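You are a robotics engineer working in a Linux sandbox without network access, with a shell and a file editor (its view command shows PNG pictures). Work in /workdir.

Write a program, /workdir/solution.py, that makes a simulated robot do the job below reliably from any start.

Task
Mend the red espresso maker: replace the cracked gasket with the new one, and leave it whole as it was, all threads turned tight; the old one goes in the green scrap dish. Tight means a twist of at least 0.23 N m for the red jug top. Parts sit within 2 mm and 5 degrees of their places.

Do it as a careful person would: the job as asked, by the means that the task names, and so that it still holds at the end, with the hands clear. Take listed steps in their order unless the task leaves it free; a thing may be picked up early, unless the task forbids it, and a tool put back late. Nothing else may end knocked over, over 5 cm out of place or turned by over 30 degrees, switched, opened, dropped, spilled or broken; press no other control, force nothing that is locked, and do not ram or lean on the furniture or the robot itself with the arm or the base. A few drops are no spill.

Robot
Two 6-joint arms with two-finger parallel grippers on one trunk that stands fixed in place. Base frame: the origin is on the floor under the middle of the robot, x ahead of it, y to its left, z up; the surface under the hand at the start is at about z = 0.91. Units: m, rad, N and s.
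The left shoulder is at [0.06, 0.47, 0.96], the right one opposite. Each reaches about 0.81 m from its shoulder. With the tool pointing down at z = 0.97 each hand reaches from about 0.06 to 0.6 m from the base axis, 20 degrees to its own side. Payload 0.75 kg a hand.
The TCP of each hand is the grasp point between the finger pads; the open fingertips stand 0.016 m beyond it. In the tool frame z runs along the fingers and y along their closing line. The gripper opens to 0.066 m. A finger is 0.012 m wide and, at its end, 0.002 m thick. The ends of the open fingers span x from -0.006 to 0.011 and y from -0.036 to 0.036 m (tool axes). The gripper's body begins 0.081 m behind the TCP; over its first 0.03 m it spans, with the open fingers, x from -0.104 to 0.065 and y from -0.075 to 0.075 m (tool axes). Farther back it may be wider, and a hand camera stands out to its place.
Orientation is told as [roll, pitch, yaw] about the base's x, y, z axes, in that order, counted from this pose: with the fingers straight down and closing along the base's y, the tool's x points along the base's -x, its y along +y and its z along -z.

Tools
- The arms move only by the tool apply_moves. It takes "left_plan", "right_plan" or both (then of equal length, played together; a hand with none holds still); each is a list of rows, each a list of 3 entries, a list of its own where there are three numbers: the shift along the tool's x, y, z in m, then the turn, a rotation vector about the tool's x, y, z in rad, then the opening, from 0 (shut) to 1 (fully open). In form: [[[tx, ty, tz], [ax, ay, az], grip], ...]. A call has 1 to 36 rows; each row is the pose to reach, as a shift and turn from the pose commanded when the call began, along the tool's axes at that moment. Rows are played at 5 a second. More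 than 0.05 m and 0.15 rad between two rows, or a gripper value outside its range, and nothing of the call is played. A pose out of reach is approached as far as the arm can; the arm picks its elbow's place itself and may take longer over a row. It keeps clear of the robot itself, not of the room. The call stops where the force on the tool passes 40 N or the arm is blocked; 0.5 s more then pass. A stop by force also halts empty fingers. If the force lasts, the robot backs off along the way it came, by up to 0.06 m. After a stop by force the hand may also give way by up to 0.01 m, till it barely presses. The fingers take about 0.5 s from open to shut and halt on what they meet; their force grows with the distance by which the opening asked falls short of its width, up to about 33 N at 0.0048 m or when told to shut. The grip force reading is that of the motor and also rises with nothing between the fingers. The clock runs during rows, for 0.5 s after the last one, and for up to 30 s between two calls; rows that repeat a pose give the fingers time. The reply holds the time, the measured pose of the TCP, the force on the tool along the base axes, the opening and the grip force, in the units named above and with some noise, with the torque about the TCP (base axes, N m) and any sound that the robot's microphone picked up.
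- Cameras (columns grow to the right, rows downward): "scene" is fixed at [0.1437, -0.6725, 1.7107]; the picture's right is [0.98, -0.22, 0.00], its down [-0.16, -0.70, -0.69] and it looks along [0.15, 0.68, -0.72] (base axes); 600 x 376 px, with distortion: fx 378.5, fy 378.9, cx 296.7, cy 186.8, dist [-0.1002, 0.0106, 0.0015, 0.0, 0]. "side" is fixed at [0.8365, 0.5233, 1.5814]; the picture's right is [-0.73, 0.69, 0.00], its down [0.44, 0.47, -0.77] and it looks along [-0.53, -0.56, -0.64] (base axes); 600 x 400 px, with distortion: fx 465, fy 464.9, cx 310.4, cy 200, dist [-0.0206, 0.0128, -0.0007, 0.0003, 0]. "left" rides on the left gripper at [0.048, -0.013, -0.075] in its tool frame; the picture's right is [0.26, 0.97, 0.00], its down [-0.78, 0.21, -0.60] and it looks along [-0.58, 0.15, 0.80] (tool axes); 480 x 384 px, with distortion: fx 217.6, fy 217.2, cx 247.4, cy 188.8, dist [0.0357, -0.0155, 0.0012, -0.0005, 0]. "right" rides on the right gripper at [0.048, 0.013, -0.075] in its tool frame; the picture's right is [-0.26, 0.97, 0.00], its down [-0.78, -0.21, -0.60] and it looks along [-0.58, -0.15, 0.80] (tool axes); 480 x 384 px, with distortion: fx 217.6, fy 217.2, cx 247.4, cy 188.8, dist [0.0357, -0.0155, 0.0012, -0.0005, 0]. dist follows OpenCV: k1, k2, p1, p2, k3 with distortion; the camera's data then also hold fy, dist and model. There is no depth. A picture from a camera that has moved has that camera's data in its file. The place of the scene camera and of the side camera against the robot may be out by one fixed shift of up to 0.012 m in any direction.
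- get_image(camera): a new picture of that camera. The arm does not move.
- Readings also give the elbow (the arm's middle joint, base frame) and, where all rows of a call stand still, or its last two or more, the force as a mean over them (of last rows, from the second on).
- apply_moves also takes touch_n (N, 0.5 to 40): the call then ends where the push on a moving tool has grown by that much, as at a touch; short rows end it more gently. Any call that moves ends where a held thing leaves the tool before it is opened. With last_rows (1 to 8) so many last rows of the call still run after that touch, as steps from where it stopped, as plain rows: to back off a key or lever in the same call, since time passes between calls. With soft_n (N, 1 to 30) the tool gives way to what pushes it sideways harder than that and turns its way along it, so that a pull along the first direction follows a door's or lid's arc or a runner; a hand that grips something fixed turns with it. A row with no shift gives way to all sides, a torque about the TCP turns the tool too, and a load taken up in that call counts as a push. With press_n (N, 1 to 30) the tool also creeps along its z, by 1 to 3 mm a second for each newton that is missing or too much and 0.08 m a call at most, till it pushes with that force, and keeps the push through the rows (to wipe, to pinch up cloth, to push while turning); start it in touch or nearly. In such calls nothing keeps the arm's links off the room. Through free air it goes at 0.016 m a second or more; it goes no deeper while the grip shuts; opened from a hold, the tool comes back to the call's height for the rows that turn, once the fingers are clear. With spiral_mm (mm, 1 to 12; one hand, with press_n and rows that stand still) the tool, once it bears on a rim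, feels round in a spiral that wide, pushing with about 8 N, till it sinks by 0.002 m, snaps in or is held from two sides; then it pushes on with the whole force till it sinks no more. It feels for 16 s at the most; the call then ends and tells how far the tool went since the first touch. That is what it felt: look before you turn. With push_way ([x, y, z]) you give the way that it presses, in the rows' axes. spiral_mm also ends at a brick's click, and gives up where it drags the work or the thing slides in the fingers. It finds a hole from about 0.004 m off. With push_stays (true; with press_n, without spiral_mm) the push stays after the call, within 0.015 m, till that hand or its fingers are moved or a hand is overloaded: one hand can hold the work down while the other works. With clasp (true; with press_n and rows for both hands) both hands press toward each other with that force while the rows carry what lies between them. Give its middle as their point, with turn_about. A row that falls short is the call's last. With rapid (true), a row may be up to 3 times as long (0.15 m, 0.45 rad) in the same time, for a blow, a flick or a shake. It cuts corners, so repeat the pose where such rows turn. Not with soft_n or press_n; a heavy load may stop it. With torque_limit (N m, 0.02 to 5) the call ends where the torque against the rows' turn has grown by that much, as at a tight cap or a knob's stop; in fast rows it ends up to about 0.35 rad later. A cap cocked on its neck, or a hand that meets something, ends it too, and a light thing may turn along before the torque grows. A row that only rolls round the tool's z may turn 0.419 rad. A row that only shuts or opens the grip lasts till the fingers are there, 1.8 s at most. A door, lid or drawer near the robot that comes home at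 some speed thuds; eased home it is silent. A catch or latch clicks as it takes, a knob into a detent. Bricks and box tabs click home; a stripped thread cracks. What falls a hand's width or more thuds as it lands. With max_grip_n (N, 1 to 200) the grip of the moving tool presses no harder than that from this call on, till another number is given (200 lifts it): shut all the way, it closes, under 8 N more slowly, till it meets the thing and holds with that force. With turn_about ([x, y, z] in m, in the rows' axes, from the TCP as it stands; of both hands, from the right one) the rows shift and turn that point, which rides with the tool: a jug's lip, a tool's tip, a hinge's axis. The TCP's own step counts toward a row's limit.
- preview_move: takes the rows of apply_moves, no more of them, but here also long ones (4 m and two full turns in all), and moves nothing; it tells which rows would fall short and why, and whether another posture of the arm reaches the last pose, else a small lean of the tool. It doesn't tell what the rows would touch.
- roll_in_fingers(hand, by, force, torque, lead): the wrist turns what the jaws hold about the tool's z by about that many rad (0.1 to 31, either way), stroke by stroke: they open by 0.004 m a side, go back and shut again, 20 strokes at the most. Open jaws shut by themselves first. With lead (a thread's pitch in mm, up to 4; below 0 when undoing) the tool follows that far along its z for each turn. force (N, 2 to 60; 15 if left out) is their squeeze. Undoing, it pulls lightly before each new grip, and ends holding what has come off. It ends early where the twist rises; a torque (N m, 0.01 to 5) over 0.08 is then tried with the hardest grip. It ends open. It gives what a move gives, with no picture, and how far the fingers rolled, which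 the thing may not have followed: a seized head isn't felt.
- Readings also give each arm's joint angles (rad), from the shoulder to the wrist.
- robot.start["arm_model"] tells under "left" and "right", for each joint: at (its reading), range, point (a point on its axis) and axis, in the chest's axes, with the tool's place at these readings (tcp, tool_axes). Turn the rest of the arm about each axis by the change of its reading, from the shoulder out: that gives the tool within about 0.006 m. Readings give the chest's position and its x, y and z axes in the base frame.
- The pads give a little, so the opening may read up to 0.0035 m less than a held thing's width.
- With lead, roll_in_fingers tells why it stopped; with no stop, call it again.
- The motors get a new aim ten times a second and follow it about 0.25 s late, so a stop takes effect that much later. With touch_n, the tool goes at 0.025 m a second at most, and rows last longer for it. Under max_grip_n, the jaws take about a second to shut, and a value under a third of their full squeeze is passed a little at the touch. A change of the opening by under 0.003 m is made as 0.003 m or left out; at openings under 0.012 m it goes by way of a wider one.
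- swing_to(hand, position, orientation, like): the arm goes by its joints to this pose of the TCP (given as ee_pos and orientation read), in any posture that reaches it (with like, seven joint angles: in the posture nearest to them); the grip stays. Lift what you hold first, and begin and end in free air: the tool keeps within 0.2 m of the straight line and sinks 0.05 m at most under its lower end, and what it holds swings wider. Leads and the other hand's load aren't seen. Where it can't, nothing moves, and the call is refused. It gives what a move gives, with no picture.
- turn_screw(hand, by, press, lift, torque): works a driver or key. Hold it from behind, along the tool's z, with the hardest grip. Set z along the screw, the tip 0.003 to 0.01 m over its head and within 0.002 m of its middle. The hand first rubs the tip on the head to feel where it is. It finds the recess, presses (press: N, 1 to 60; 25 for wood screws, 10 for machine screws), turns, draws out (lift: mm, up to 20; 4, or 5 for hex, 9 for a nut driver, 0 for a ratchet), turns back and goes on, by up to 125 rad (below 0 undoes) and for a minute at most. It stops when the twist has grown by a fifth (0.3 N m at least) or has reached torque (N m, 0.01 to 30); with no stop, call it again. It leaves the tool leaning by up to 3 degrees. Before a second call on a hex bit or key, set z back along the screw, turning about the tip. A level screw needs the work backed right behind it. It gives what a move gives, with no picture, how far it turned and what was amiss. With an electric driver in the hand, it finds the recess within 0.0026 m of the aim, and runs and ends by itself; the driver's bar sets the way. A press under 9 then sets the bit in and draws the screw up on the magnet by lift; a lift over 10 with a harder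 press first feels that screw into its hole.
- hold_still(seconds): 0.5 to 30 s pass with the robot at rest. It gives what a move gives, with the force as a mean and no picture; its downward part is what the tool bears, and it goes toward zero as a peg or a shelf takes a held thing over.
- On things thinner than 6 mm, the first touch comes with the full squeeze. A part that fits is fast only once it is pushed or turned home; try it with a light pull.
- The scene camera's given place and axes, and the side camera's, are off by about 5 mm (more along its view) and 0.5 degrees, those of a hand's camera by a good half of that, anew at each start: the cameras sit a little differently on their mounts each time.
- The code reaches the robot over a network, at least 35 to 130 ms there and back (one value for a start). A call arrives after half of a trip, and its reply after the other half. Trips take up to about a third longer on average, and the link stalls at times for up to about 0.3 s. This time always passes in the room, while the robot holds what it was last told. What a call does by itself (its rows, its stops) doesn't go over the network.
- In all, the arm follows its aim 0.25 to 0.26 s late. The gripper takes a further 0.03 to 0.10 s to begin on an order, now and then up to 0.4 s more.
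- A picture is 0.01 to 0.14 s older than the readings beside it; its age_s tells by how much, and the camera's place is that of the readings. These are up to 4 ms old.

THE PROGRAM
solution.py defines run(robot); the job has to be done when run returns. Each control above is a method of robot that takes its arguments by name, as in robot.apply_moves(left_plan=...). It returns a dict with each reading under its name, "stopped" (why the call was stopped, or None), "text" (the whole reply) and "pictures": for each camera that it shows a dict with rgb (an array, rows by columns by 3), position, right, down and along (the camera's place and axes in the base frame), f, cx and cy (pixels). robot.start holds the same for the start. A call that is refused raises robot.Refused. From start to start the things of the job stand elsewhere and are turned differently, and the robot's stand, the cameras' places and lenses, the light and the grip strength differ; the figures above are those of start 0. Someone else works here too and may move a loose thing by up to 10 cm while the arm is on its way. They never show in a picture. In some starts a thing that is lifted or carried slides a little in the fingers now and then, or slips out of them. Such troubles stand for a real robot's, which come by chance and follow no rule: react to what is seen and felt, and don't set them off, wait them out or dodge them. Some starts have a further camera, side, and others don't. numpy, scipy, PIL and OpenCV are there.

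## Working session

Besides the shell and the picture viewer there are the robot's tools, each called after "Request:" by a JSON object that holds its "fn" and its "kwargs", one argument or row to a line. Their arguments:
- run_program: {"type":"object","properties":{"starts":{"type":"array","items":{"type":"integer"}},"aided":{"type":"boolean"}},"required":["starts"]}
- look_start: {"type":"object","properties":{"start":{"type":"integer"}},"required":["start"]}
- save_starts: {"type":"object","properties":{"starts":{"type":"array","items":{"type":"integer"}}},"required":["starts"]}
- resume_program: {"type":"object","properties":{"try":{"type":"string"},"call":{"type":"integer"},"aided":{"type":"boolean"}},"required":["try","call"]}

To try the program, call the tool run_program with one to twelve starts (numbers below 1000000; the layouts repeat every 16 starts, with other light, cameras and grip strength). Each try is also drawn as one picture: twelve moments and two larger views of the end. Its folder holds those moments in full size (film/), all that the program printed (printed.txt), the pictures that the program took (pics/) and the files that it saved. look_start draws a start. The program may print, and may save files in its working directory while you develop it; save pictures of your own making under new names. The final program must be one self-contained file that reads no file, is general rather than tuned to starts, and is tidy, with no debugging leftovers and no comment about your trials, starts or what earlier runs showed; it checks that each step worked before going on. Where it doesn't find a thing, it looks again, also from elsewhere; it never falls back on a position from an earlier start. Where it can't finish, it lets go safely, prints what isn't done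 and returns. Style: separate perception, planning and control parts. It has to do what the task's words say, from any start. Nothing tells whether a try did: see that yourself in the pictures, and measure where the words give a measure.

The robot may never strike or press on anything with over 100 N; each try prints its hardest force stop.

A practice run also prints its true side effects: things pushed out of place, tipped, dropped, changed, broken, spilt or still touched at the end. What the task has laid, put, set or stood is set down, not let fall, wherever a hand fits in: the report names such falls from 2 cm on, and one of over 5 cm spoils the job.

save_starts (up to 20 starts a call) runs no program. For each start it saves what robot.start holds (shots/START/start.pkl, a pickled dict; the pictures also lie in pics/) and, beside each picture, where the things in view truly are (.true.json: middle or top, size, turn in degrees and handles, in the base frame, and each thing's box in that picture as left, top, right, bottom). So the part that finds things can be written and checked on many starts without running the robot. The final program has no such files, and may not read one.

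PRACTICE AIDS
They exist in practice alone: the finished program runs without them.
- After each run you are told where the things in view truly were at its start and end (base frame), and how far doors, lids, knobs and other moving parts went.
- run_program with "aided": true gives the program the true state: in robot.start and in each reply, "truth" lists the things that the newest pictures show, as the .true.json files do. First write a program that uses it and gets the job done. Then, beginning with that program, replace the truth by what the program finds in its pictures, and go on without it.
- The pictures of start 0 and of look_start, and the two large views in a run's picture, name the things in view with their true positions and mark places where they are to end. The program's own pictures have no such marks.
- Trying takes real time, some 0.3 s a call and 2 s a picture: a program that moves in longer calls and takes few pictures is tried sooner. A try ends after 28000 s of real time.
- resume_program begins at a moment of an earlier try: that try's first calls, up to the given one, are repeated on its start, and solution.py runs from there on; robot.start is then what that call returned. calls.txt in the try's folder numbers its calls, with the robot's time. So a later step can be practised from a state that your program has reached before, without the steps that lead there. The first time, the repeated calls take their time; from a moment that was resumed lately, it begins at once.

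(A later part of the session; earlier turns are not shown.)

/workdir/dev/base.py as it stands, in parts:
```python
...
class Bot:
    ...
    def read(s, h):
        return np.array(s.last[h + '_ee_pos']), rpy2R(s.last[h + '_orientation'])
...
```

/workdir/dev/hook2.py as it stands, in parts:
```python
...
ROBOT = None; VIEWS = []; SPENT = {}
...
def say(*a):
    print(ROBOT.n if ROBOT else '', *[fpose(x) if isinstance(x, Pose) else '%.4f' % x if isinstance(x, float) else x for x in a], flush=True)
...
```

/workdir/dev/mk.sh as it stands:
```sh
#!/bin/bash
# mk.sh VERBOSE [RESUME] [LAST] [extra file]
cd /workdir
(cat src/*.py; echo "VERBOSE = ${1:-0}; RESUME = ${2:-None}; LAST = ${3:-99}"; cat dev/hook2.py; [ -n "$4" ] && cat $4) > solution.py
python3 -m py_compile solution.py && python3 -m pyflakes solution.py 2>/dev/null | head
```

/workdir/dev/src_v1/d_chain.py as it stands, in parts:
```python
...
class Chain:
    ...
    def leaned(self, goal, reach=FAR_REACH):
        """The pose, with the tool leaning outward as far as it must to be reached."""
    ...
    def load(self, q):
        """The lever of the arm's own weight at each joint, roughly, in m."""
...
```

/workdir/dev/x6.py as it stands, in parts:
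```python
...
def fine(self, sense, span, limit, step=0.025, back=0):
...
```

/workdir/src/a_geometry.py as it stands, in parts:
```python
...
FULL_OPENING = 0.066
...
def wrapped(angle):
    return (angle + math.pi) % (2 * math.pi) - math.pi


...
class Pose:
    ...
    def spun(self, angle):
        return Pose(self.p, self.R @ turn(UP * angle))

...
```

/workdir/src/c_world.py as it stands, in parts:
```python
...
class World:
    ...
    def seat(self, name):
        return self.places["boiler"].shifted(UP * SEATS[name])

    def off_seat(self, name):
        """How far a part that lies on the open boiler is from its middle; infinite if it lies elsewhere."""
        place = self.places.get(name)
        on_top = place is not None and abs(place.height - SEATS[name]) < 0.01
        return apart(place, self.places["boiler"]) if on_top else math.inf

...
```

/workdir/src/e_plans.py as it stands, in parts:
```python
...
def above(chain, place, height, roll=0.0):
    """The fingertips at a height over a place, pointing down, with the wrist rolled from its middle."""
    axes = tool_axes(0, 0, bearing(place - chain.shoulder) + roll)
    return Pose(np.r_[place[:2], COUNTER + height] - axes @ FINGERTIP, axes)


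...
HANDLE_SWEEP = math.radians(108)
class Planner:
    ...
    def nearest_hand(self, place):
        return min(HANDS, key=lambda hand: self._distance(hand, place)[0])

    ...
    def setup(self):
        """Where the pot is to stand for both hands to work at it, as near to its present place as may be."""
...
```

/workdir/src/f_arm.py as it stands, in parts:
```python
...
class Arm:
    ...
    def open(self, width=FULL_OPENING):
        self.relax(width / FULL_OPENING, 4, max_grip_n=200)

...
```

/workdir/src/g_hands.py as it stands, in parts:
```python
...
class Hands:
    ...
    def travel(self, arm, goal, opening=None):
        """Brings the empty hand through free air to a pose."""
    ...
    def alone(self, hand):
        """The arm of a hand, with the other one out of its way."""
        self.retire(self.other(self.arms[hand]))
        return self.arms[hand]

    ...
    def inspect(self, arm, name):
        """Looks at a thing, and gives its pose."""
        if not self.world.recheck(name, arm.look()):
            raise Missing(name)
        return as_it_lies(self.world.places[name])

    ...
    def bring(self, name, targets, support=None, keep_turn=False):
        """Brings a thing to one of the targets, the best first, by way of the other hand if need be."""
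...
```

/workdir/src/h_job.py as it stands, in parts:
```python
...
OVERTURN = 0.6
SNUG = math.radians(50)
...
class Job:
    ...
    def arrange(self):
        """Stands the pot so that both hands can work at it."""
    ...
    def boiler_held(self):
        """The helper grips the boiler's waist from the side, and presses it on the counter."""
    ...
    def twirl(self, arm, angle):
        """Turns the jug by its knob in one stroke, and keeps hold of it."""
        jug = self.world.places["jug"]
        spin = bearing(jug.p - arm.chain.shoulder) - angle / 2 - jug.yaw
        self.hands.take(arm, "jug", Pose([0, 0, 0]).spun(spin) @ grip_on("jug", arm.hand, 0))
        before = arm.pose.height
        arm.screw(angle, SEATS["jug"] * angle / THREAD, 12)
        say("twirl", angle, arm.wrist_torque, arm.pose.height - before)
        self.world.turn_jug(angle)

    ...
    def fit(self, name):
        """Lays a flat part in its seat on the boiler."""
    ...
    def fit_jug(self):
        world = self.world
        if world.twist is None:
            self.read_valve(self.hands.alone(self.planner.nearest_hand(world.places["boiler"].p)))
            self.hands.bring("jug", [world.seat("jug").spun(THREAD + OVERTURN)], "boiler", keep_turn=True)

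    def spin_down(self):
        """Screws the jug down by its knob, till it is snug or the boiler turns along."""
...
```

View /workdir/pics/m.png

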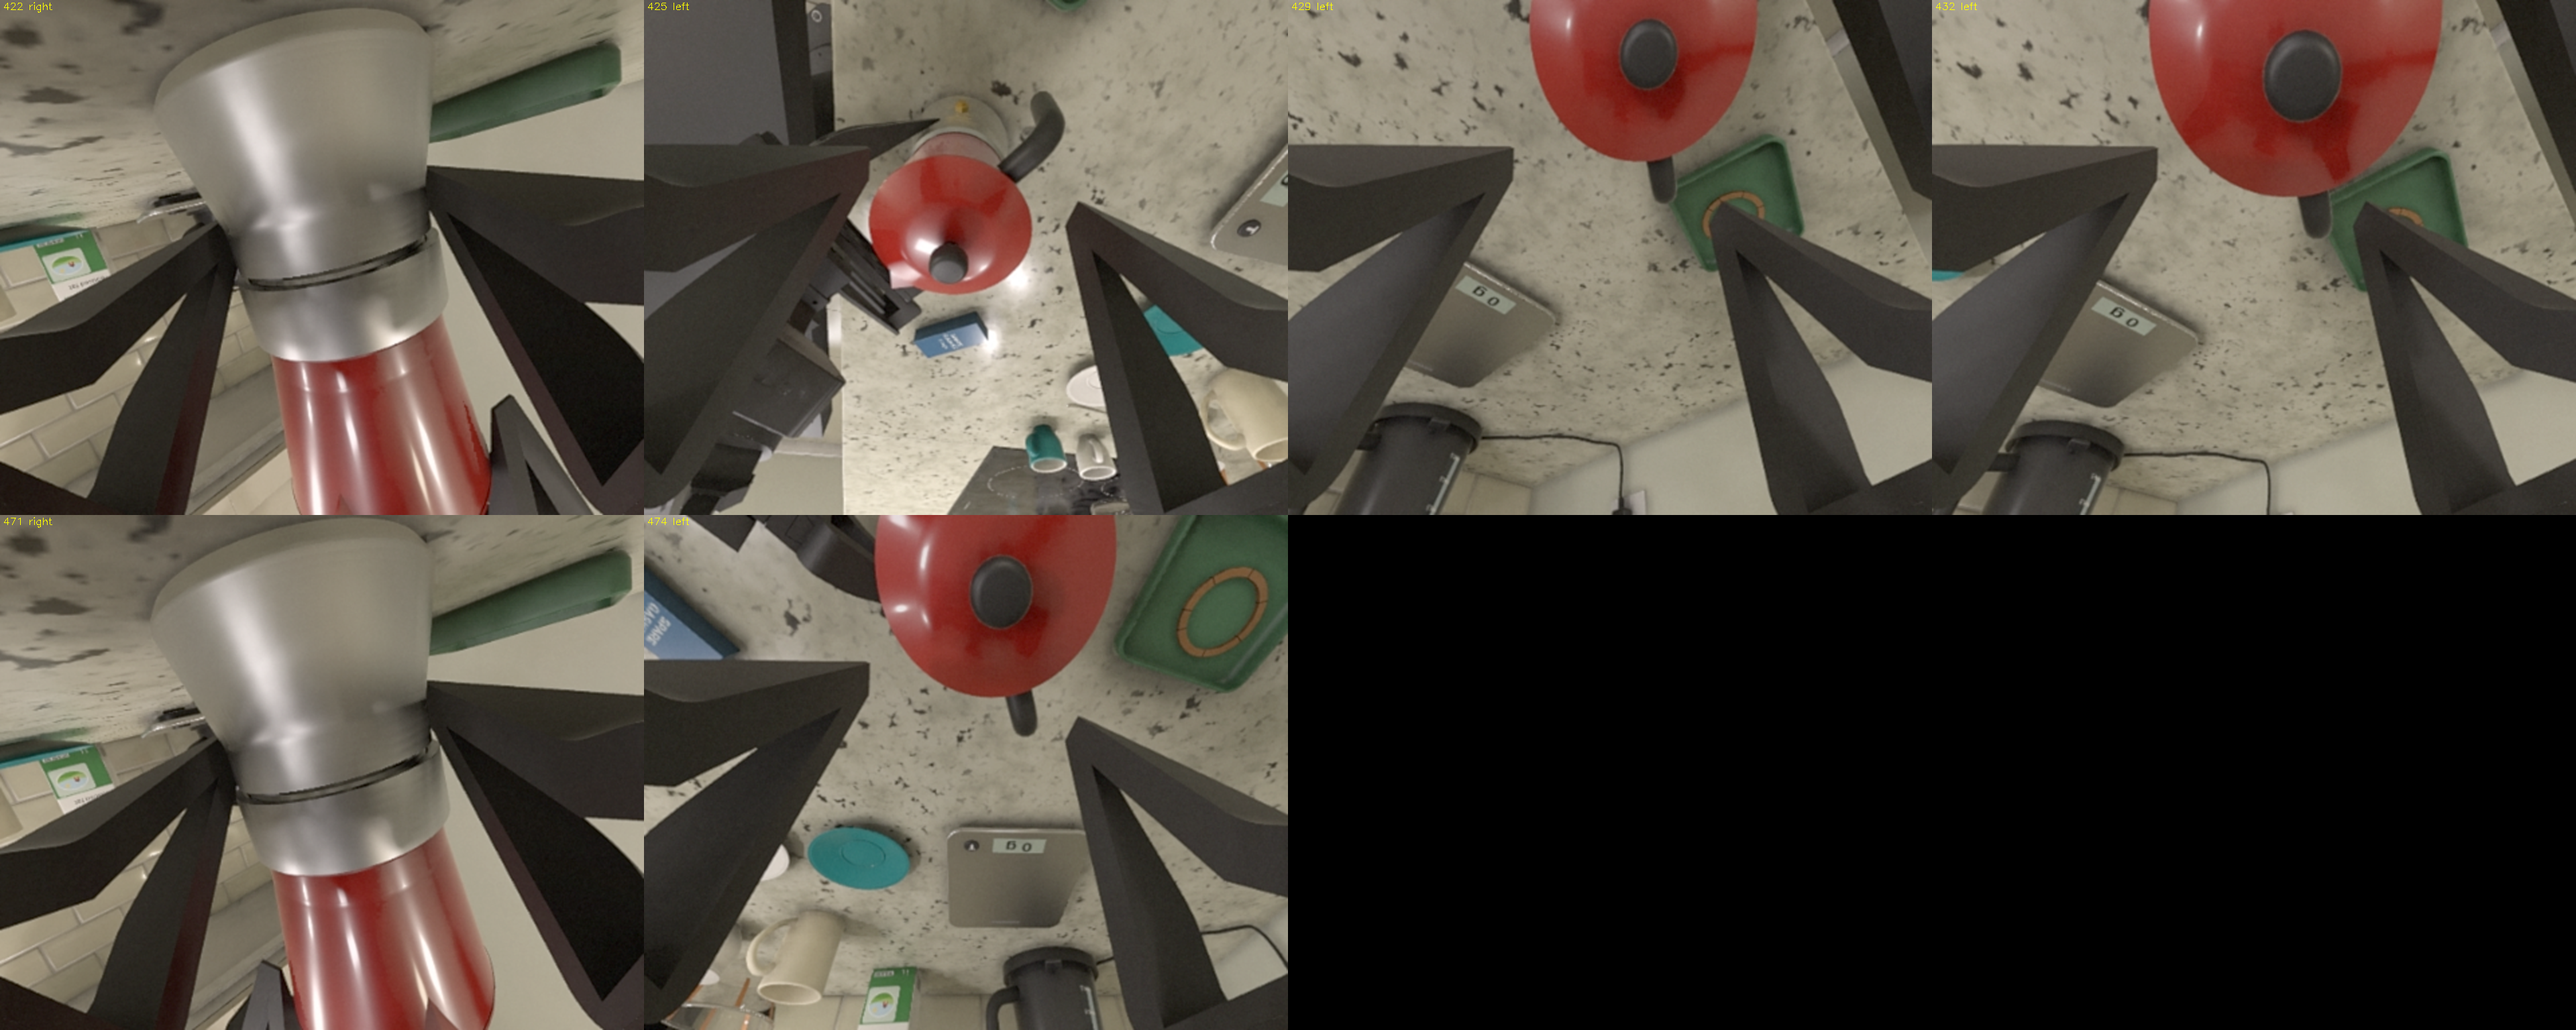

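```bash
cd /workdir; cat src/d_chain.py | sed -n 1,123p; cat > dev/tw.py <<'E'
import sys,glob,pickle,re,numpy as np
for d in sorted(glob.glob('/workdir/runs/04[23]*')):
    try: log={e[0]:e for e in pickle.load(open(d+'/log.pkl','rb'))}
    except Exception: continue
    for m in re.finditer(r'(\d+) twirl (\S+) (\S+) (\S+)',open(d+'/printed.txt').read()):
        n=int(m[1]); a=log[n-2][3] if 'left_ee_pos' in log[n-2][3] else log[n-3][3]; r=log[n][3]; p=log[n-1][3]
        h='left' if r['left_opening']<0.02 else 'right'
        def tw(r):
            T={t['name']:t for t in r['truth']}; b=T['two-cup boiler']; j=T['red jug top']; return j['yaw'],b['yaw'],np.array(b['centre']),b['tilt'],j['tilt']
        A,B=tw(log[n-2][3]),tw(r)
        print(d[14:],n,h,m[2],'tq',m[3],'rise',m[4],'boiler turned',(B[1]-A[1]+90)%360-90,'moved',((B[2]-A[2])*1000).round(),B[3:],'F',a[h+'_force'],r[h+'_force'],r[h+'_ee_pos'][:2],r[h+'_opening'])
E
python3 dev/tw.py
```

```text
# ----------------------------------------------------------------------------
# Planning: the arms' kinematics
# ----------------------------------------------------------------------------

JOINTS = [0, 1, 3, 4, 5, 6]
STIFFNESS = np.array([125.0, 280.0, 250.0, 95.0, 90.0, 11.0])
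FAR_REACH, FULL_REACH = 0.592, 0.603


class Chain:
    """An arm's kinematics, from the model that the robot gives."""

    def __init__(self, start, hand):
        model = start["arm_model"][hand]
        chest = Pose(start["chest position"], squared_up(np.array(start["chest axes"]).T))
        self.zero = np.array(model["at"])[JOINTS]
        self.axes = unit(np.array(model["axis"])[JOINTS]) @ chest.R.T
        self.points = chest.outward(np.array(model["point"])[JOINTS])
        self.tool = chest @ Pose(model["tcp"], squared_up(np.array(model["tool_axes"]).T))
        self.limits = np.array(model["range"])[JOINTS]
        self.shoulder = self.points[1]
        tool, axes, points = self.links(np.zeros(6))
        self.sense = math.copysign(1, axes[0, 2])
        self.upper_arm, self.forearm = norm(points[2] - points[1]), norm(points[4] - points[2])
        self.elbow_set = math.atan2(points[2, 0] - points[1, 0], points[2, 2] - points[1, 2])
        self.wrist = tool.inward(points[4])

    def links(self, q):
        """The tool's pose, and each joint's axis and a point on it."""
        R, shift, axes, points = np.eye(3), np.zeros(3), [], []
        for axis, point, angle in zip(self.axes, self.points, q - self.zero):
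            axes.append(R @ axis)
            points.append(R @ point + shift)
            r = turn(axis * angle)
            shift = shift + R @ (point - r @ point)
            R = R @ r
        return Pose(shift, R) @ self.tool, np.array(axes), np.array(points)

    def pose(self, q):
        return self.links(q)[0]

    def jacobian(self, q):
        pose, axes, points = self.links(q)
        return pose, np.vstack([np.cross(axes, pose.p - points).T, axes.T])

    def solve(self, goal, q):
        """Joint angles near q for a pose, and by how much they miss it."""
        q, weight = np.array(q, float), np.repeat([1.0, 0.2], 3)
        for _ in range(60):
            pose, jacobian = self.jacobian(q)
            miss, jacobian = pose.step_to(goal) * weight, jacobian * weight[:, None]
            if norm(miss) < 2e-6:
                break
            step = np.linalg.solve(jacobian.T @ jacobian + 2e-5 * np.eye(6), jacobian.T @ miss)
            q = np.clip(q + step * min(1, 0.3 / (np.abs(step).max() + 1e-12)), self.limits[:, 0], self.limits[:, 1])
        return q, norm(miss)

    def stretch(self, goal):
        """How far the wrist is from the shoulder at a pose."""
        return norm(goal.outward(self.wrist) - self.shoulder)

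    def posture(self, goal, reach=FAR_REACH):
        """Joint angles for a pose, with the elbow up and well within the joints' ranges; None if there are none."""
        offset = goal.outward(self.wrist) - self.shoulder
        a, b, c = self.upper_arm, self.forearm, norm(offset)
        if not 0.22 < c < reach:
            return None
        swivel, lean = bearing(offset), math.acos(offset[2] / c)
        upper = lean - math.acos((a * a + c * c - b * b) / (2 * a * c)) - self.elbow_set
        fore = lean + math.acos((b * b + c * c - a * a) / (2 * b * c))
        hand = (turn(UP * swivel) @ turn([0, fore, 0])).T @ goal.R
        flip = math.copysign(1, hand[0, 2])
        q = np.array([swivel, upper, fore - upper, math.atan2(flip * hand[1, 2], flip * hand[0, 2]),
                      flip * math.acos(np.clip(hand[2, 2], -1, 1)), math.atan2(flip * hand[2, 1], -flip * hand[2, 0])])
        q[[0, 3, 5]] *= self.sense
        return q if (q > self.limits[:, 0] + 0.15).all() and (q < self.limits[:, 1] - 0.15).all() else None

    def leaned(self, goal, reach=FAR_REACH):
        """The pose, with the tool leaning outward as far as it must to be reached."""
        axis = np.cross(heading(bearing(goal.p - self.shoulder)), UP)
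        for angle in np.arange(0, 1.1, 0.04):
            pose = goal.swung(goal.p, axis * angle)
            if self.stretch(pose) < reach:
                break
        return pose

    def tucked(self, q, share):
        """The arm drawn up and back by a share of the way to its rest."""
        shoulder, elbow = share * (np.array([-0.35, 1.55]) - q[1:3])
        wrist = np.clip(q[4] - (shoulder + elbow) * math.cos(q[3]), -1.7, 2.05)
        return np.array([q[0], q[1] + shoulder, q[2] + elbow, q[3], wrist, q[5]])

    def give(self, q, force):
        """How far the commands must lie beyond the joints for the tool to press down with a force."""
        return -force * self.jacobian(q)[1][2] / STIFFNESS

    def load(self, q):
        """The lever of the arm's own weight at each joint, roughly, in m."""
        pose, axes, points = self.links(q)
        masses = ((1, (points[1] + points[2]) / 2, 0.25), (2, points[3], 0.3), (4, pose.outward([0, 0, -0.11]), 0.45))
        lever = np.zeros(6)
        for last, centre, share in masses:
            lever[:last + 1] -= share * np.cross(axes[:last + 1], centre - points[:last + 1])[:, 2]
        return lever


JOINT_SCATTER = np.array([0.0010, 0.0013, 0.0022, 0.0016, 0.0022, 0.0014])


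def best_joint_step(effect, miss):
    """A joint that is moved at all lands with some scatter, so only those move that are worth it."""
    options = []
    for code in range(1, 64):
        used = np.array([bool(code >> k & 1) for k in range(6)])
        step = np.zeros(6)
        step[used] = np.linalg.solve(effect[:, used].T @ effect[:, used] + np.eye(used.sum()) / 0.05 ** 2,
                                     effect[:, used].T @ miss)
        left = miss - effect @ step
        cost = (left ** 2).sum() + ((effect * JOINT_SCATTER * used) ** 2).sum() + norm(step / 0.05) ** 2
        options.append((max(np.abs(left).max(), 0.7), float(cost), code, step))
    return min(options)[3]


042_start2 85 left 4.3897 tq 0.0974 rise 0.0024 boiler turned 1.0 moved [0. 1. 0.] (0, 0) F [-1.0, 1.4, -1.4] [1.8, -0.2, 8.6] [0.3534, 0.1887] 0.0152
042_start2 98 left 4.3897 tq 0.1508 rise 0.0023 boiler turned 11.0 moved [-3.  2.  0.] (0, 0) F [-0.5, 1.3, -1.5] [1.2, -1.3, 15.7] [0.3518, 0.1909] 0.0149
042_start3 88 left 4.3915 tq 0.1349 rise 0.0028 boiler turned 7.0 moved [-1.  2.  0.] (0, 0) F [-5.0, 4.7, -4.9] [-4.4, 4.4, 3.7] [0.4262, 0.1614] 0.0151
042_start3 100 left 4.3915 tq 0.0616 rise 0.0021 boiler turned 13.0 moved [-3.  2.  0.] (0, 0) F [-4.1, 3.0, -3.0] [-2.0, 2.4, 4.2] [0.4237, 0.1629] 0.0151
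042_start3 320 left -4.5761 tq 0.0972 rise -0.0029 boiler turned -4.0 moved [0. 1. 0.] (0, 0) F [-1.0, 1.7, -1.8] [4.1, -3.6, 13.5] [0.4249, 0.1621] 0.0151
042_start3 332 left -4.5761 tq 0.1112 rise -0.0033 boiler turned -8.0 moved [-1.  2.  0.] (0, 0) F [2.6, -4.1, 2.0] [5.5, -4.2, 17.6] [0.4239, 0.1635] 0.0149
042_start4 92 left 4.3888 tq 0.1247 rise 0.0022 boiler turned 18.0 moved [-3.  2.  0.] (0, 0) F [1.9, -0.7, 1.3] [-3.8, 3.8, 6.7] [0.3491, 0.2149] 0.0148
042_start4 105 left 4.3888 tq 0.1074 rise 0.0025 boiler turned 0.0 moved [0. 0. 0.] (0, 0) F [-0.8, -1.0, -0.5] [3.9, -3.2, 12.5] [0.3482, 0.2144] 0.0148
042_start4 308 left -4.5761 tq 0.1079 rise -0.0029 boiler turned -3.0 moved [-1. -1.  0.] (0, 0) F [-0.3, -1.5, 1.0] [4.9, -4.7, 14.8] [0.3461, 0.2115] 0.0152
042_start4 323 left -4.5761 tq 0.0601 rise -0.0029 boiler turned -3.0 moved [-2.  1.  0.] (0, 0) F [2.1, -2.2, 2.3] [1.4, -2.2, 11.6] [0.3447, 0.2117] 0.0148
043_start1 91 left 4.3864 tq 0.0804 rise 0.0020 boiler turned 6.0 moved [-1.  2.  0.] (0, 0) F [-1.4, 1.4, -1.7] [-0.4, 1.2, 5.5] [0.3783, 0.1375] 0.0151
043_start1 104 left 4.3864 tq 0.1344 rise 0.0020 boiler turned 5.0 moved [-1.  2.  0.] (0, 0) F [3.5, -2.1, 1.8] [0.9, 0.0, 7.4] [0.3766, 0.1393] 0.0149
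043_start1 302 left -4.5761 tq 0.0894 rise -0.0033 boiler turned -3.0 moved [-1.  1.  0.] (0, 0) F [-0.8, -0.9, -1.1] [2.4, -2.2, 14.6] [0.3754, 0.1398] 0.0151
043_start1 314 left -4.5761 tq 0.1354 rise -0.0032 boiler turned -3.0 moved [-1.  0.  0.] (0, 0) F [3.9, -3.4, 2.1] [1.8, -3.1, 13.2] [0.3739, 0.1404] 0.0151
043_start11 82 left 4.3890 tq 0.1118 rise 0.0026 boiler turned 5.0 moved [0. 3. 0.] (0, 0) F [0.6, -0.8, -1.2] [-1.2, 0.7, 7.5] [0.3135, 0.1298] 0.0153
043_start11 94 left 4.3890 tq 0.1120 rise 0.0023 boiler turned 5.0 moved [-1.  2.  0.] (0, 0) F [-0.9, -1.0, -0.7] [-0.1, 0.1, 8.4] [0.3135, 0.1326] 0.0153
043_start11 294 left -4.5761 tq 0.0581 rise -0.0031 boiler turned -8.0 moved [-2.  1.  0.] (0, 0) F [-0.4, 0.3, -2.2] [0.0, -1.7, 11.3] [0.3135, 0.1315] 0.015
043_start11 306 left -4.5761 tq 0.0986 rise -0.0030 boiler turned -5.0 moved [0. 1. 0.] (0, 0) F [1.0, -1.7, -0.1] [2.2, -3.2, 12.0] [0.3129, 0.1325] 0.015
043_start12 102 right 4.3894 tq 0.0690 rise 0.0024 boiler turned 2.0 moved [-1. -1.  0.] (0, 0) F [5.4, 5.5, 3.3] [-3.6, -2.1, 3.1] [0.3942, -0.1488] 0.0154
043_start12 116 right 4.3894 tq 0.0739 rise -0.0016 boiler turned 192.0 moved [-2. -2.  0.] (0, 0) F [-2.9, -3.3, -3.2] [-3.9, -4.5, -0.2] [0.3935, -0.1501] 0.0154
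043_start14 88 left 4.3897 tq 0.1484 rise -0.0000 boiler turned 95.0 moved [-3.  1.  0.] (0, 0) F [-3.8, 3.9, -3.8] [-4.3, 4.3, 1.4] [0.3723, 0.1248] 0.0152
043_start14 102 left 4.3897 tq 0.0930 rise 0.0003 boiler turned 43.0 moved [-2.  3.  0.] (0, 0) F [3.1, -3.2, 2.5] [-4.8, 5.4, 0.7] [0.3697, 0.1267] 0.0152
043_start14 158 left 4.5680 tq 0.1423 rise 0.0013 boiler turned 6.0 moved [0. 3. 0.] (0, 0) F [3.4, -4.5, 1.9] [1.6, 0.2, 7.6] [0.3667, 0.1315] 0.0148
043_start14 170 left 4.5680 tq 0.0662 rise -0.0010 boiler turned 4.0 moved [-1.  2.  0.] (0, 0) F [-1.4, 1.9, -3.4] [-3.6, 5.3, 0.0] [0.3658, 0.1332] 0.0152
043_start14 370 left -4.5761 tq 0.1131 rise -0.0033 boiler turned -2.0 moved [-1.  0.  0.] (0, 0) F [0.3, 0.0, 0.0] [3.6, -4.7, 15.0] [0.3751, 0.134] 0.0152
043_start14 389 left -4.5761 tq 0.1219 rise -0.0032 boiler turned -5.0 moved [-2.  1.  0.] (0, 0) F [5.3, -5.6, 5.2] [-2.5, 1.9, 4.5] [0.373, 0.1349] 0.0148
043_start2 84 left 4.3915 tq 0.1026 rise 0.0026 boiler turned 1.0 moved [0. 1. 0.] (0, 0) F [-0.5, 0.7, -1.9] [0.9, -1.8, 10.0] [0.3533, 0.187] 0.0152
043_start2 100 left 4.3915 tq 0.1012 rise 0.0023 boiler turned 7.0 moved [-2.  2.  0.] (0, 0) F [-0.3, 1.2, -1.5] [-0.7, 2.8, 8.1] [0.352, 0.1891] 0.0149
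043_start2 303 left -4.5761 tq 0.1316 rise -0.0034 boiler turned -2.0 moved [-1.  0.  0.] (0, 0) F [-0.5, 0.3, -2.1] [3.0, -2.8, 9.0] [0.3498, 0.189] 0.0149
043_start2 315 left -4.5761 tq 0.1328 rise -0.0031 boiler turned -1.0 moved [-1.  0.  0.] (0, 0) F [0.9, -1.5, 0.0] [2.5, -2.5, 11.2] [0.3494, 0.1894] 0.0152
043_start5 91 left 4.3894 tq 0.0805 rise 0.0014 boiler turned 13.0 moved [-1.  4.  0.] (0, 0) F [-1.3, 1.2, -1.7] [-2.6, 6.0, 0.8] [0.289, 0.0657] 0.0153
043_start5 103 left 4.3894 tq 0.0381 rise 0.0008 boiler turned 17.0 moved [-1.  3.  0.] (0, 0) F [-2.2, 1.8, -1.4] [-4.7, 9.2, 0.2] [0.2883, 0.0695] 0.0153
043_start5 122 left 3.4773 tq 0.1030 rise -0.0006 boiler turned 3.0 moved [-1.  2.  0.] (0, 0) F [0.6, 0.6, -1.7] [-1.4, 3.9, 2.4] [0.2857, 0.0725] 0.0153
043_start5 138 left 3.4773 tq 0.0894 rise -0.0003 boiler turned 3.0 moved [-1.  1.  0.] (0, 0) F [0.7, 0.2, -0.9] [-3.3, 6.5, 0.4] [0.2851, 0.0742] 0.0153
043_start5 356 left -4.5761 tq 0.0353 rise -0.0034 boiler turned -3.0 moved [-1.  2.  0.] (0, 0) F [-2.8, 3.7, -3.6] [2.0, -4.7, 13.2] [0.2832, 0.0763] 0.0153
043_start5 368 left -4.5761 tq 0.1005 rise -0.0031 boiler turned -2.0 moved [-1.  0.  0.] (0, 0) F [2.9, -2.1, 2.0] [3.1, -4.4, 12.0] [0.2823, 0.077] 0.015
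043_start6 90 left 4.3877 tq 0.1269 rise 0.0025 boiler turned 8.0 moved [-1.  1.  0.] (0, 0) F [-0.3, 0.9, -1.7] [-0.4, 1.1, 11.0] [0.3356, 0.2002] 0.015
043_start6 102 left 4.3877 tq 0.1395 rise 0.0021 boiler turned 1.0 moved [-1.  1.  0.] (0, 0) F [2.7, -3.3, 1.4] [2.9, -2.0, 12.4] [0.3349, 0.2005] 0.015
043_start6 295 left -4.5761 tq 0.0867 rise -0.0032 boiler turned -1.0 moved [0. 1. 0.] (0, 0) F [3.9, -3.7, 2.8] [2.3, -3.2, 13.6] [0.3351, 0.2009] 0.0152
043_start6 307 left -4.5761 tq 0.0751 rise -0.0035 boiler turned -1.0 moved [-1.  0.  0.] (0, 0) F [2.9, -4.1, 2.8] [2.7, -3.7, 13.5] [0.3337, 0.2015] 0.015
043_start7 89 left 4.3872 tq 0.0472 rise 0.0015 boiler turned 6.0 moved [-1.  2.  0.] (0, 0) F [4.0, -3.5, 3.2] [3.6, -2.0, 13.9] [0.4163, 0.1783] 0.0153
043_start7 101 left 4.3872 tq 0.0685 rise -0.0009 boiler turned 89.0 moved [-1.  1.  0.] (0, 0) F [-3.5, 3.2, -4.0] [-4.5, 2.8, 0.1] [0.4154, 0.1792] 0.0155
```

```bash
cd /workdir; sed -i 's/arm.screw(angle, SEATS\["jug"\] \* angle \/ THREAD, 12)/arm.screw(angle, SEATS["jug"] * angle \/ THREAD, 22 if angle > 0 else 14)/' src/h_job.py; grep -n "arm.screw" src/h_job.py
python3 - <<'E'
import json,glob
for s in (1,2,3,6,11):
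    t=json.load(open(glob.glob('/workdir/shots/%d/pics/*scene*.true.json'%s)[0]))['things']
    print(s,[x['yaw'] for x in t if 'jug' in x['name']],[x['name'] for x in t][:5])
E
sed -n '1,/^def restore/p' dev/x6.py | sed '$d' > dev/x7.py
cat >> dev/x7.py <<'E'
def T_(key): return [t for t in ROBOT.truth if key in t['name']][0]
def steps(self):
    global OVERTURN, SNUG, FIRST_CRANK
    mode = VARIANTS[T_('jug')['yaw']]; say('MODE', mode)
    def fit_gasket():
        world = self.world; arm = self.hands.alone(self.planner.nearest_hand(world.places['new gasket'].p))
        self.hands.travel(arm, arm.chain.leaned(above(arm.chain, world.places['new gasket'].p, 0.12)), FULL_OPENING); self.hands.inspect(arm, 'new gasket')
        g = world.places['new gasket']; world.places['new gasket'] = g.spun(math.radians(T_('new gasket')['yaw'] + 180) - g.yaw)
        if world.off_seat('new gasket') > 0.004: self.hands.bring('new gasket', [world.seat('new gasket').spun(math.radians(mode[1] + d)) for d in (0, 360)], 'boiler', keep_turn=True)
        self.fit('new gasket')
    def fit_plate():
        world = self.world
        if world.off_seat('plate') > 0.004: self.hands.bring('plate', [world.seat('plate')], 'boiler', keep_turn=True)
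        self.fit('plate')
    def back():
        global OVERTURN, SNUG, FIRST_CRANK
        if mode[0] == 'back': OVERTURN = math.radians(mode[1]); SNUG = OVERTURN + math.radians(45)
        else: SNUG = math.radians(75)
        FIRST_CRANK = SNUG + 0.5
        self.fit_jug()
    def tighten():
        self.spin_down(); self.arrange()
        with self.boiler_held():
            fine(self, -1, min(2.4, HANDLE_SWEEP + wrapped(self.world.places['jug'].yaw - self.setup.way)), 0.6, 0.04)
            fine(self, 1, 0.4, 1.5, 0.04)
    first = [("find", self.survey), ("off", self.take_jug_off)]
    mid = [] if mode[0] == 'back' else [("plate", self.park_plate), ("scrap", self.scrap_gasket), ("gasket", fit_gasket), ("plate back", fit_plate)]
    return first + mid + [("jug back", back), ("tight", tighten)]
Job.steps = steps
E
```

```text
173:        arm.screw(angle, SEATS["jug"] * angle / THREAD, 22 if angle > 0 else 14)
1 [-35.0] ['two-cup boiler', 'new gasket', 'red jug top', 'scrap', 'green scrap dish']
2 [-116.0] ['two-cup boiler', 'new gasket', 'red jug top', 'scrap', 'green scrap dish']
3 [-105.0] ['two-cup boiler', 'new gasket', 'red jug top', 'scrap', 'green scrap dish']
6 [-146.0] ['two-cup boiler', 'new gasket', 'red jug top', 'scrap', 'green scrap dish']
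11 [-139.0] ['two-cup boiler', 'new gasket', 'red jug top', 'scrap', 'green scrap dish']
```

```bash
cd /workdir; python3 - <<'E'
import json,glob
t=json.load(open(glob.glob('/workdir/shots/4/pics/*scene*.true.json')[0]))['things']
y=[x['yaw'] for x in t if 'jug' in x['name']][0]; print(y)
open('dev/x7.py','a').write("VARIANTS = {-116.0: ('back', 34), -146.0: ('back', 75), -105.0: ('full', 0), %r: ('full', 0), -35.0: ('full', 100)}\n"%y)
E
dev/mk.sh 0 None 99 dev/x7.py
```

```text
-54.0
```

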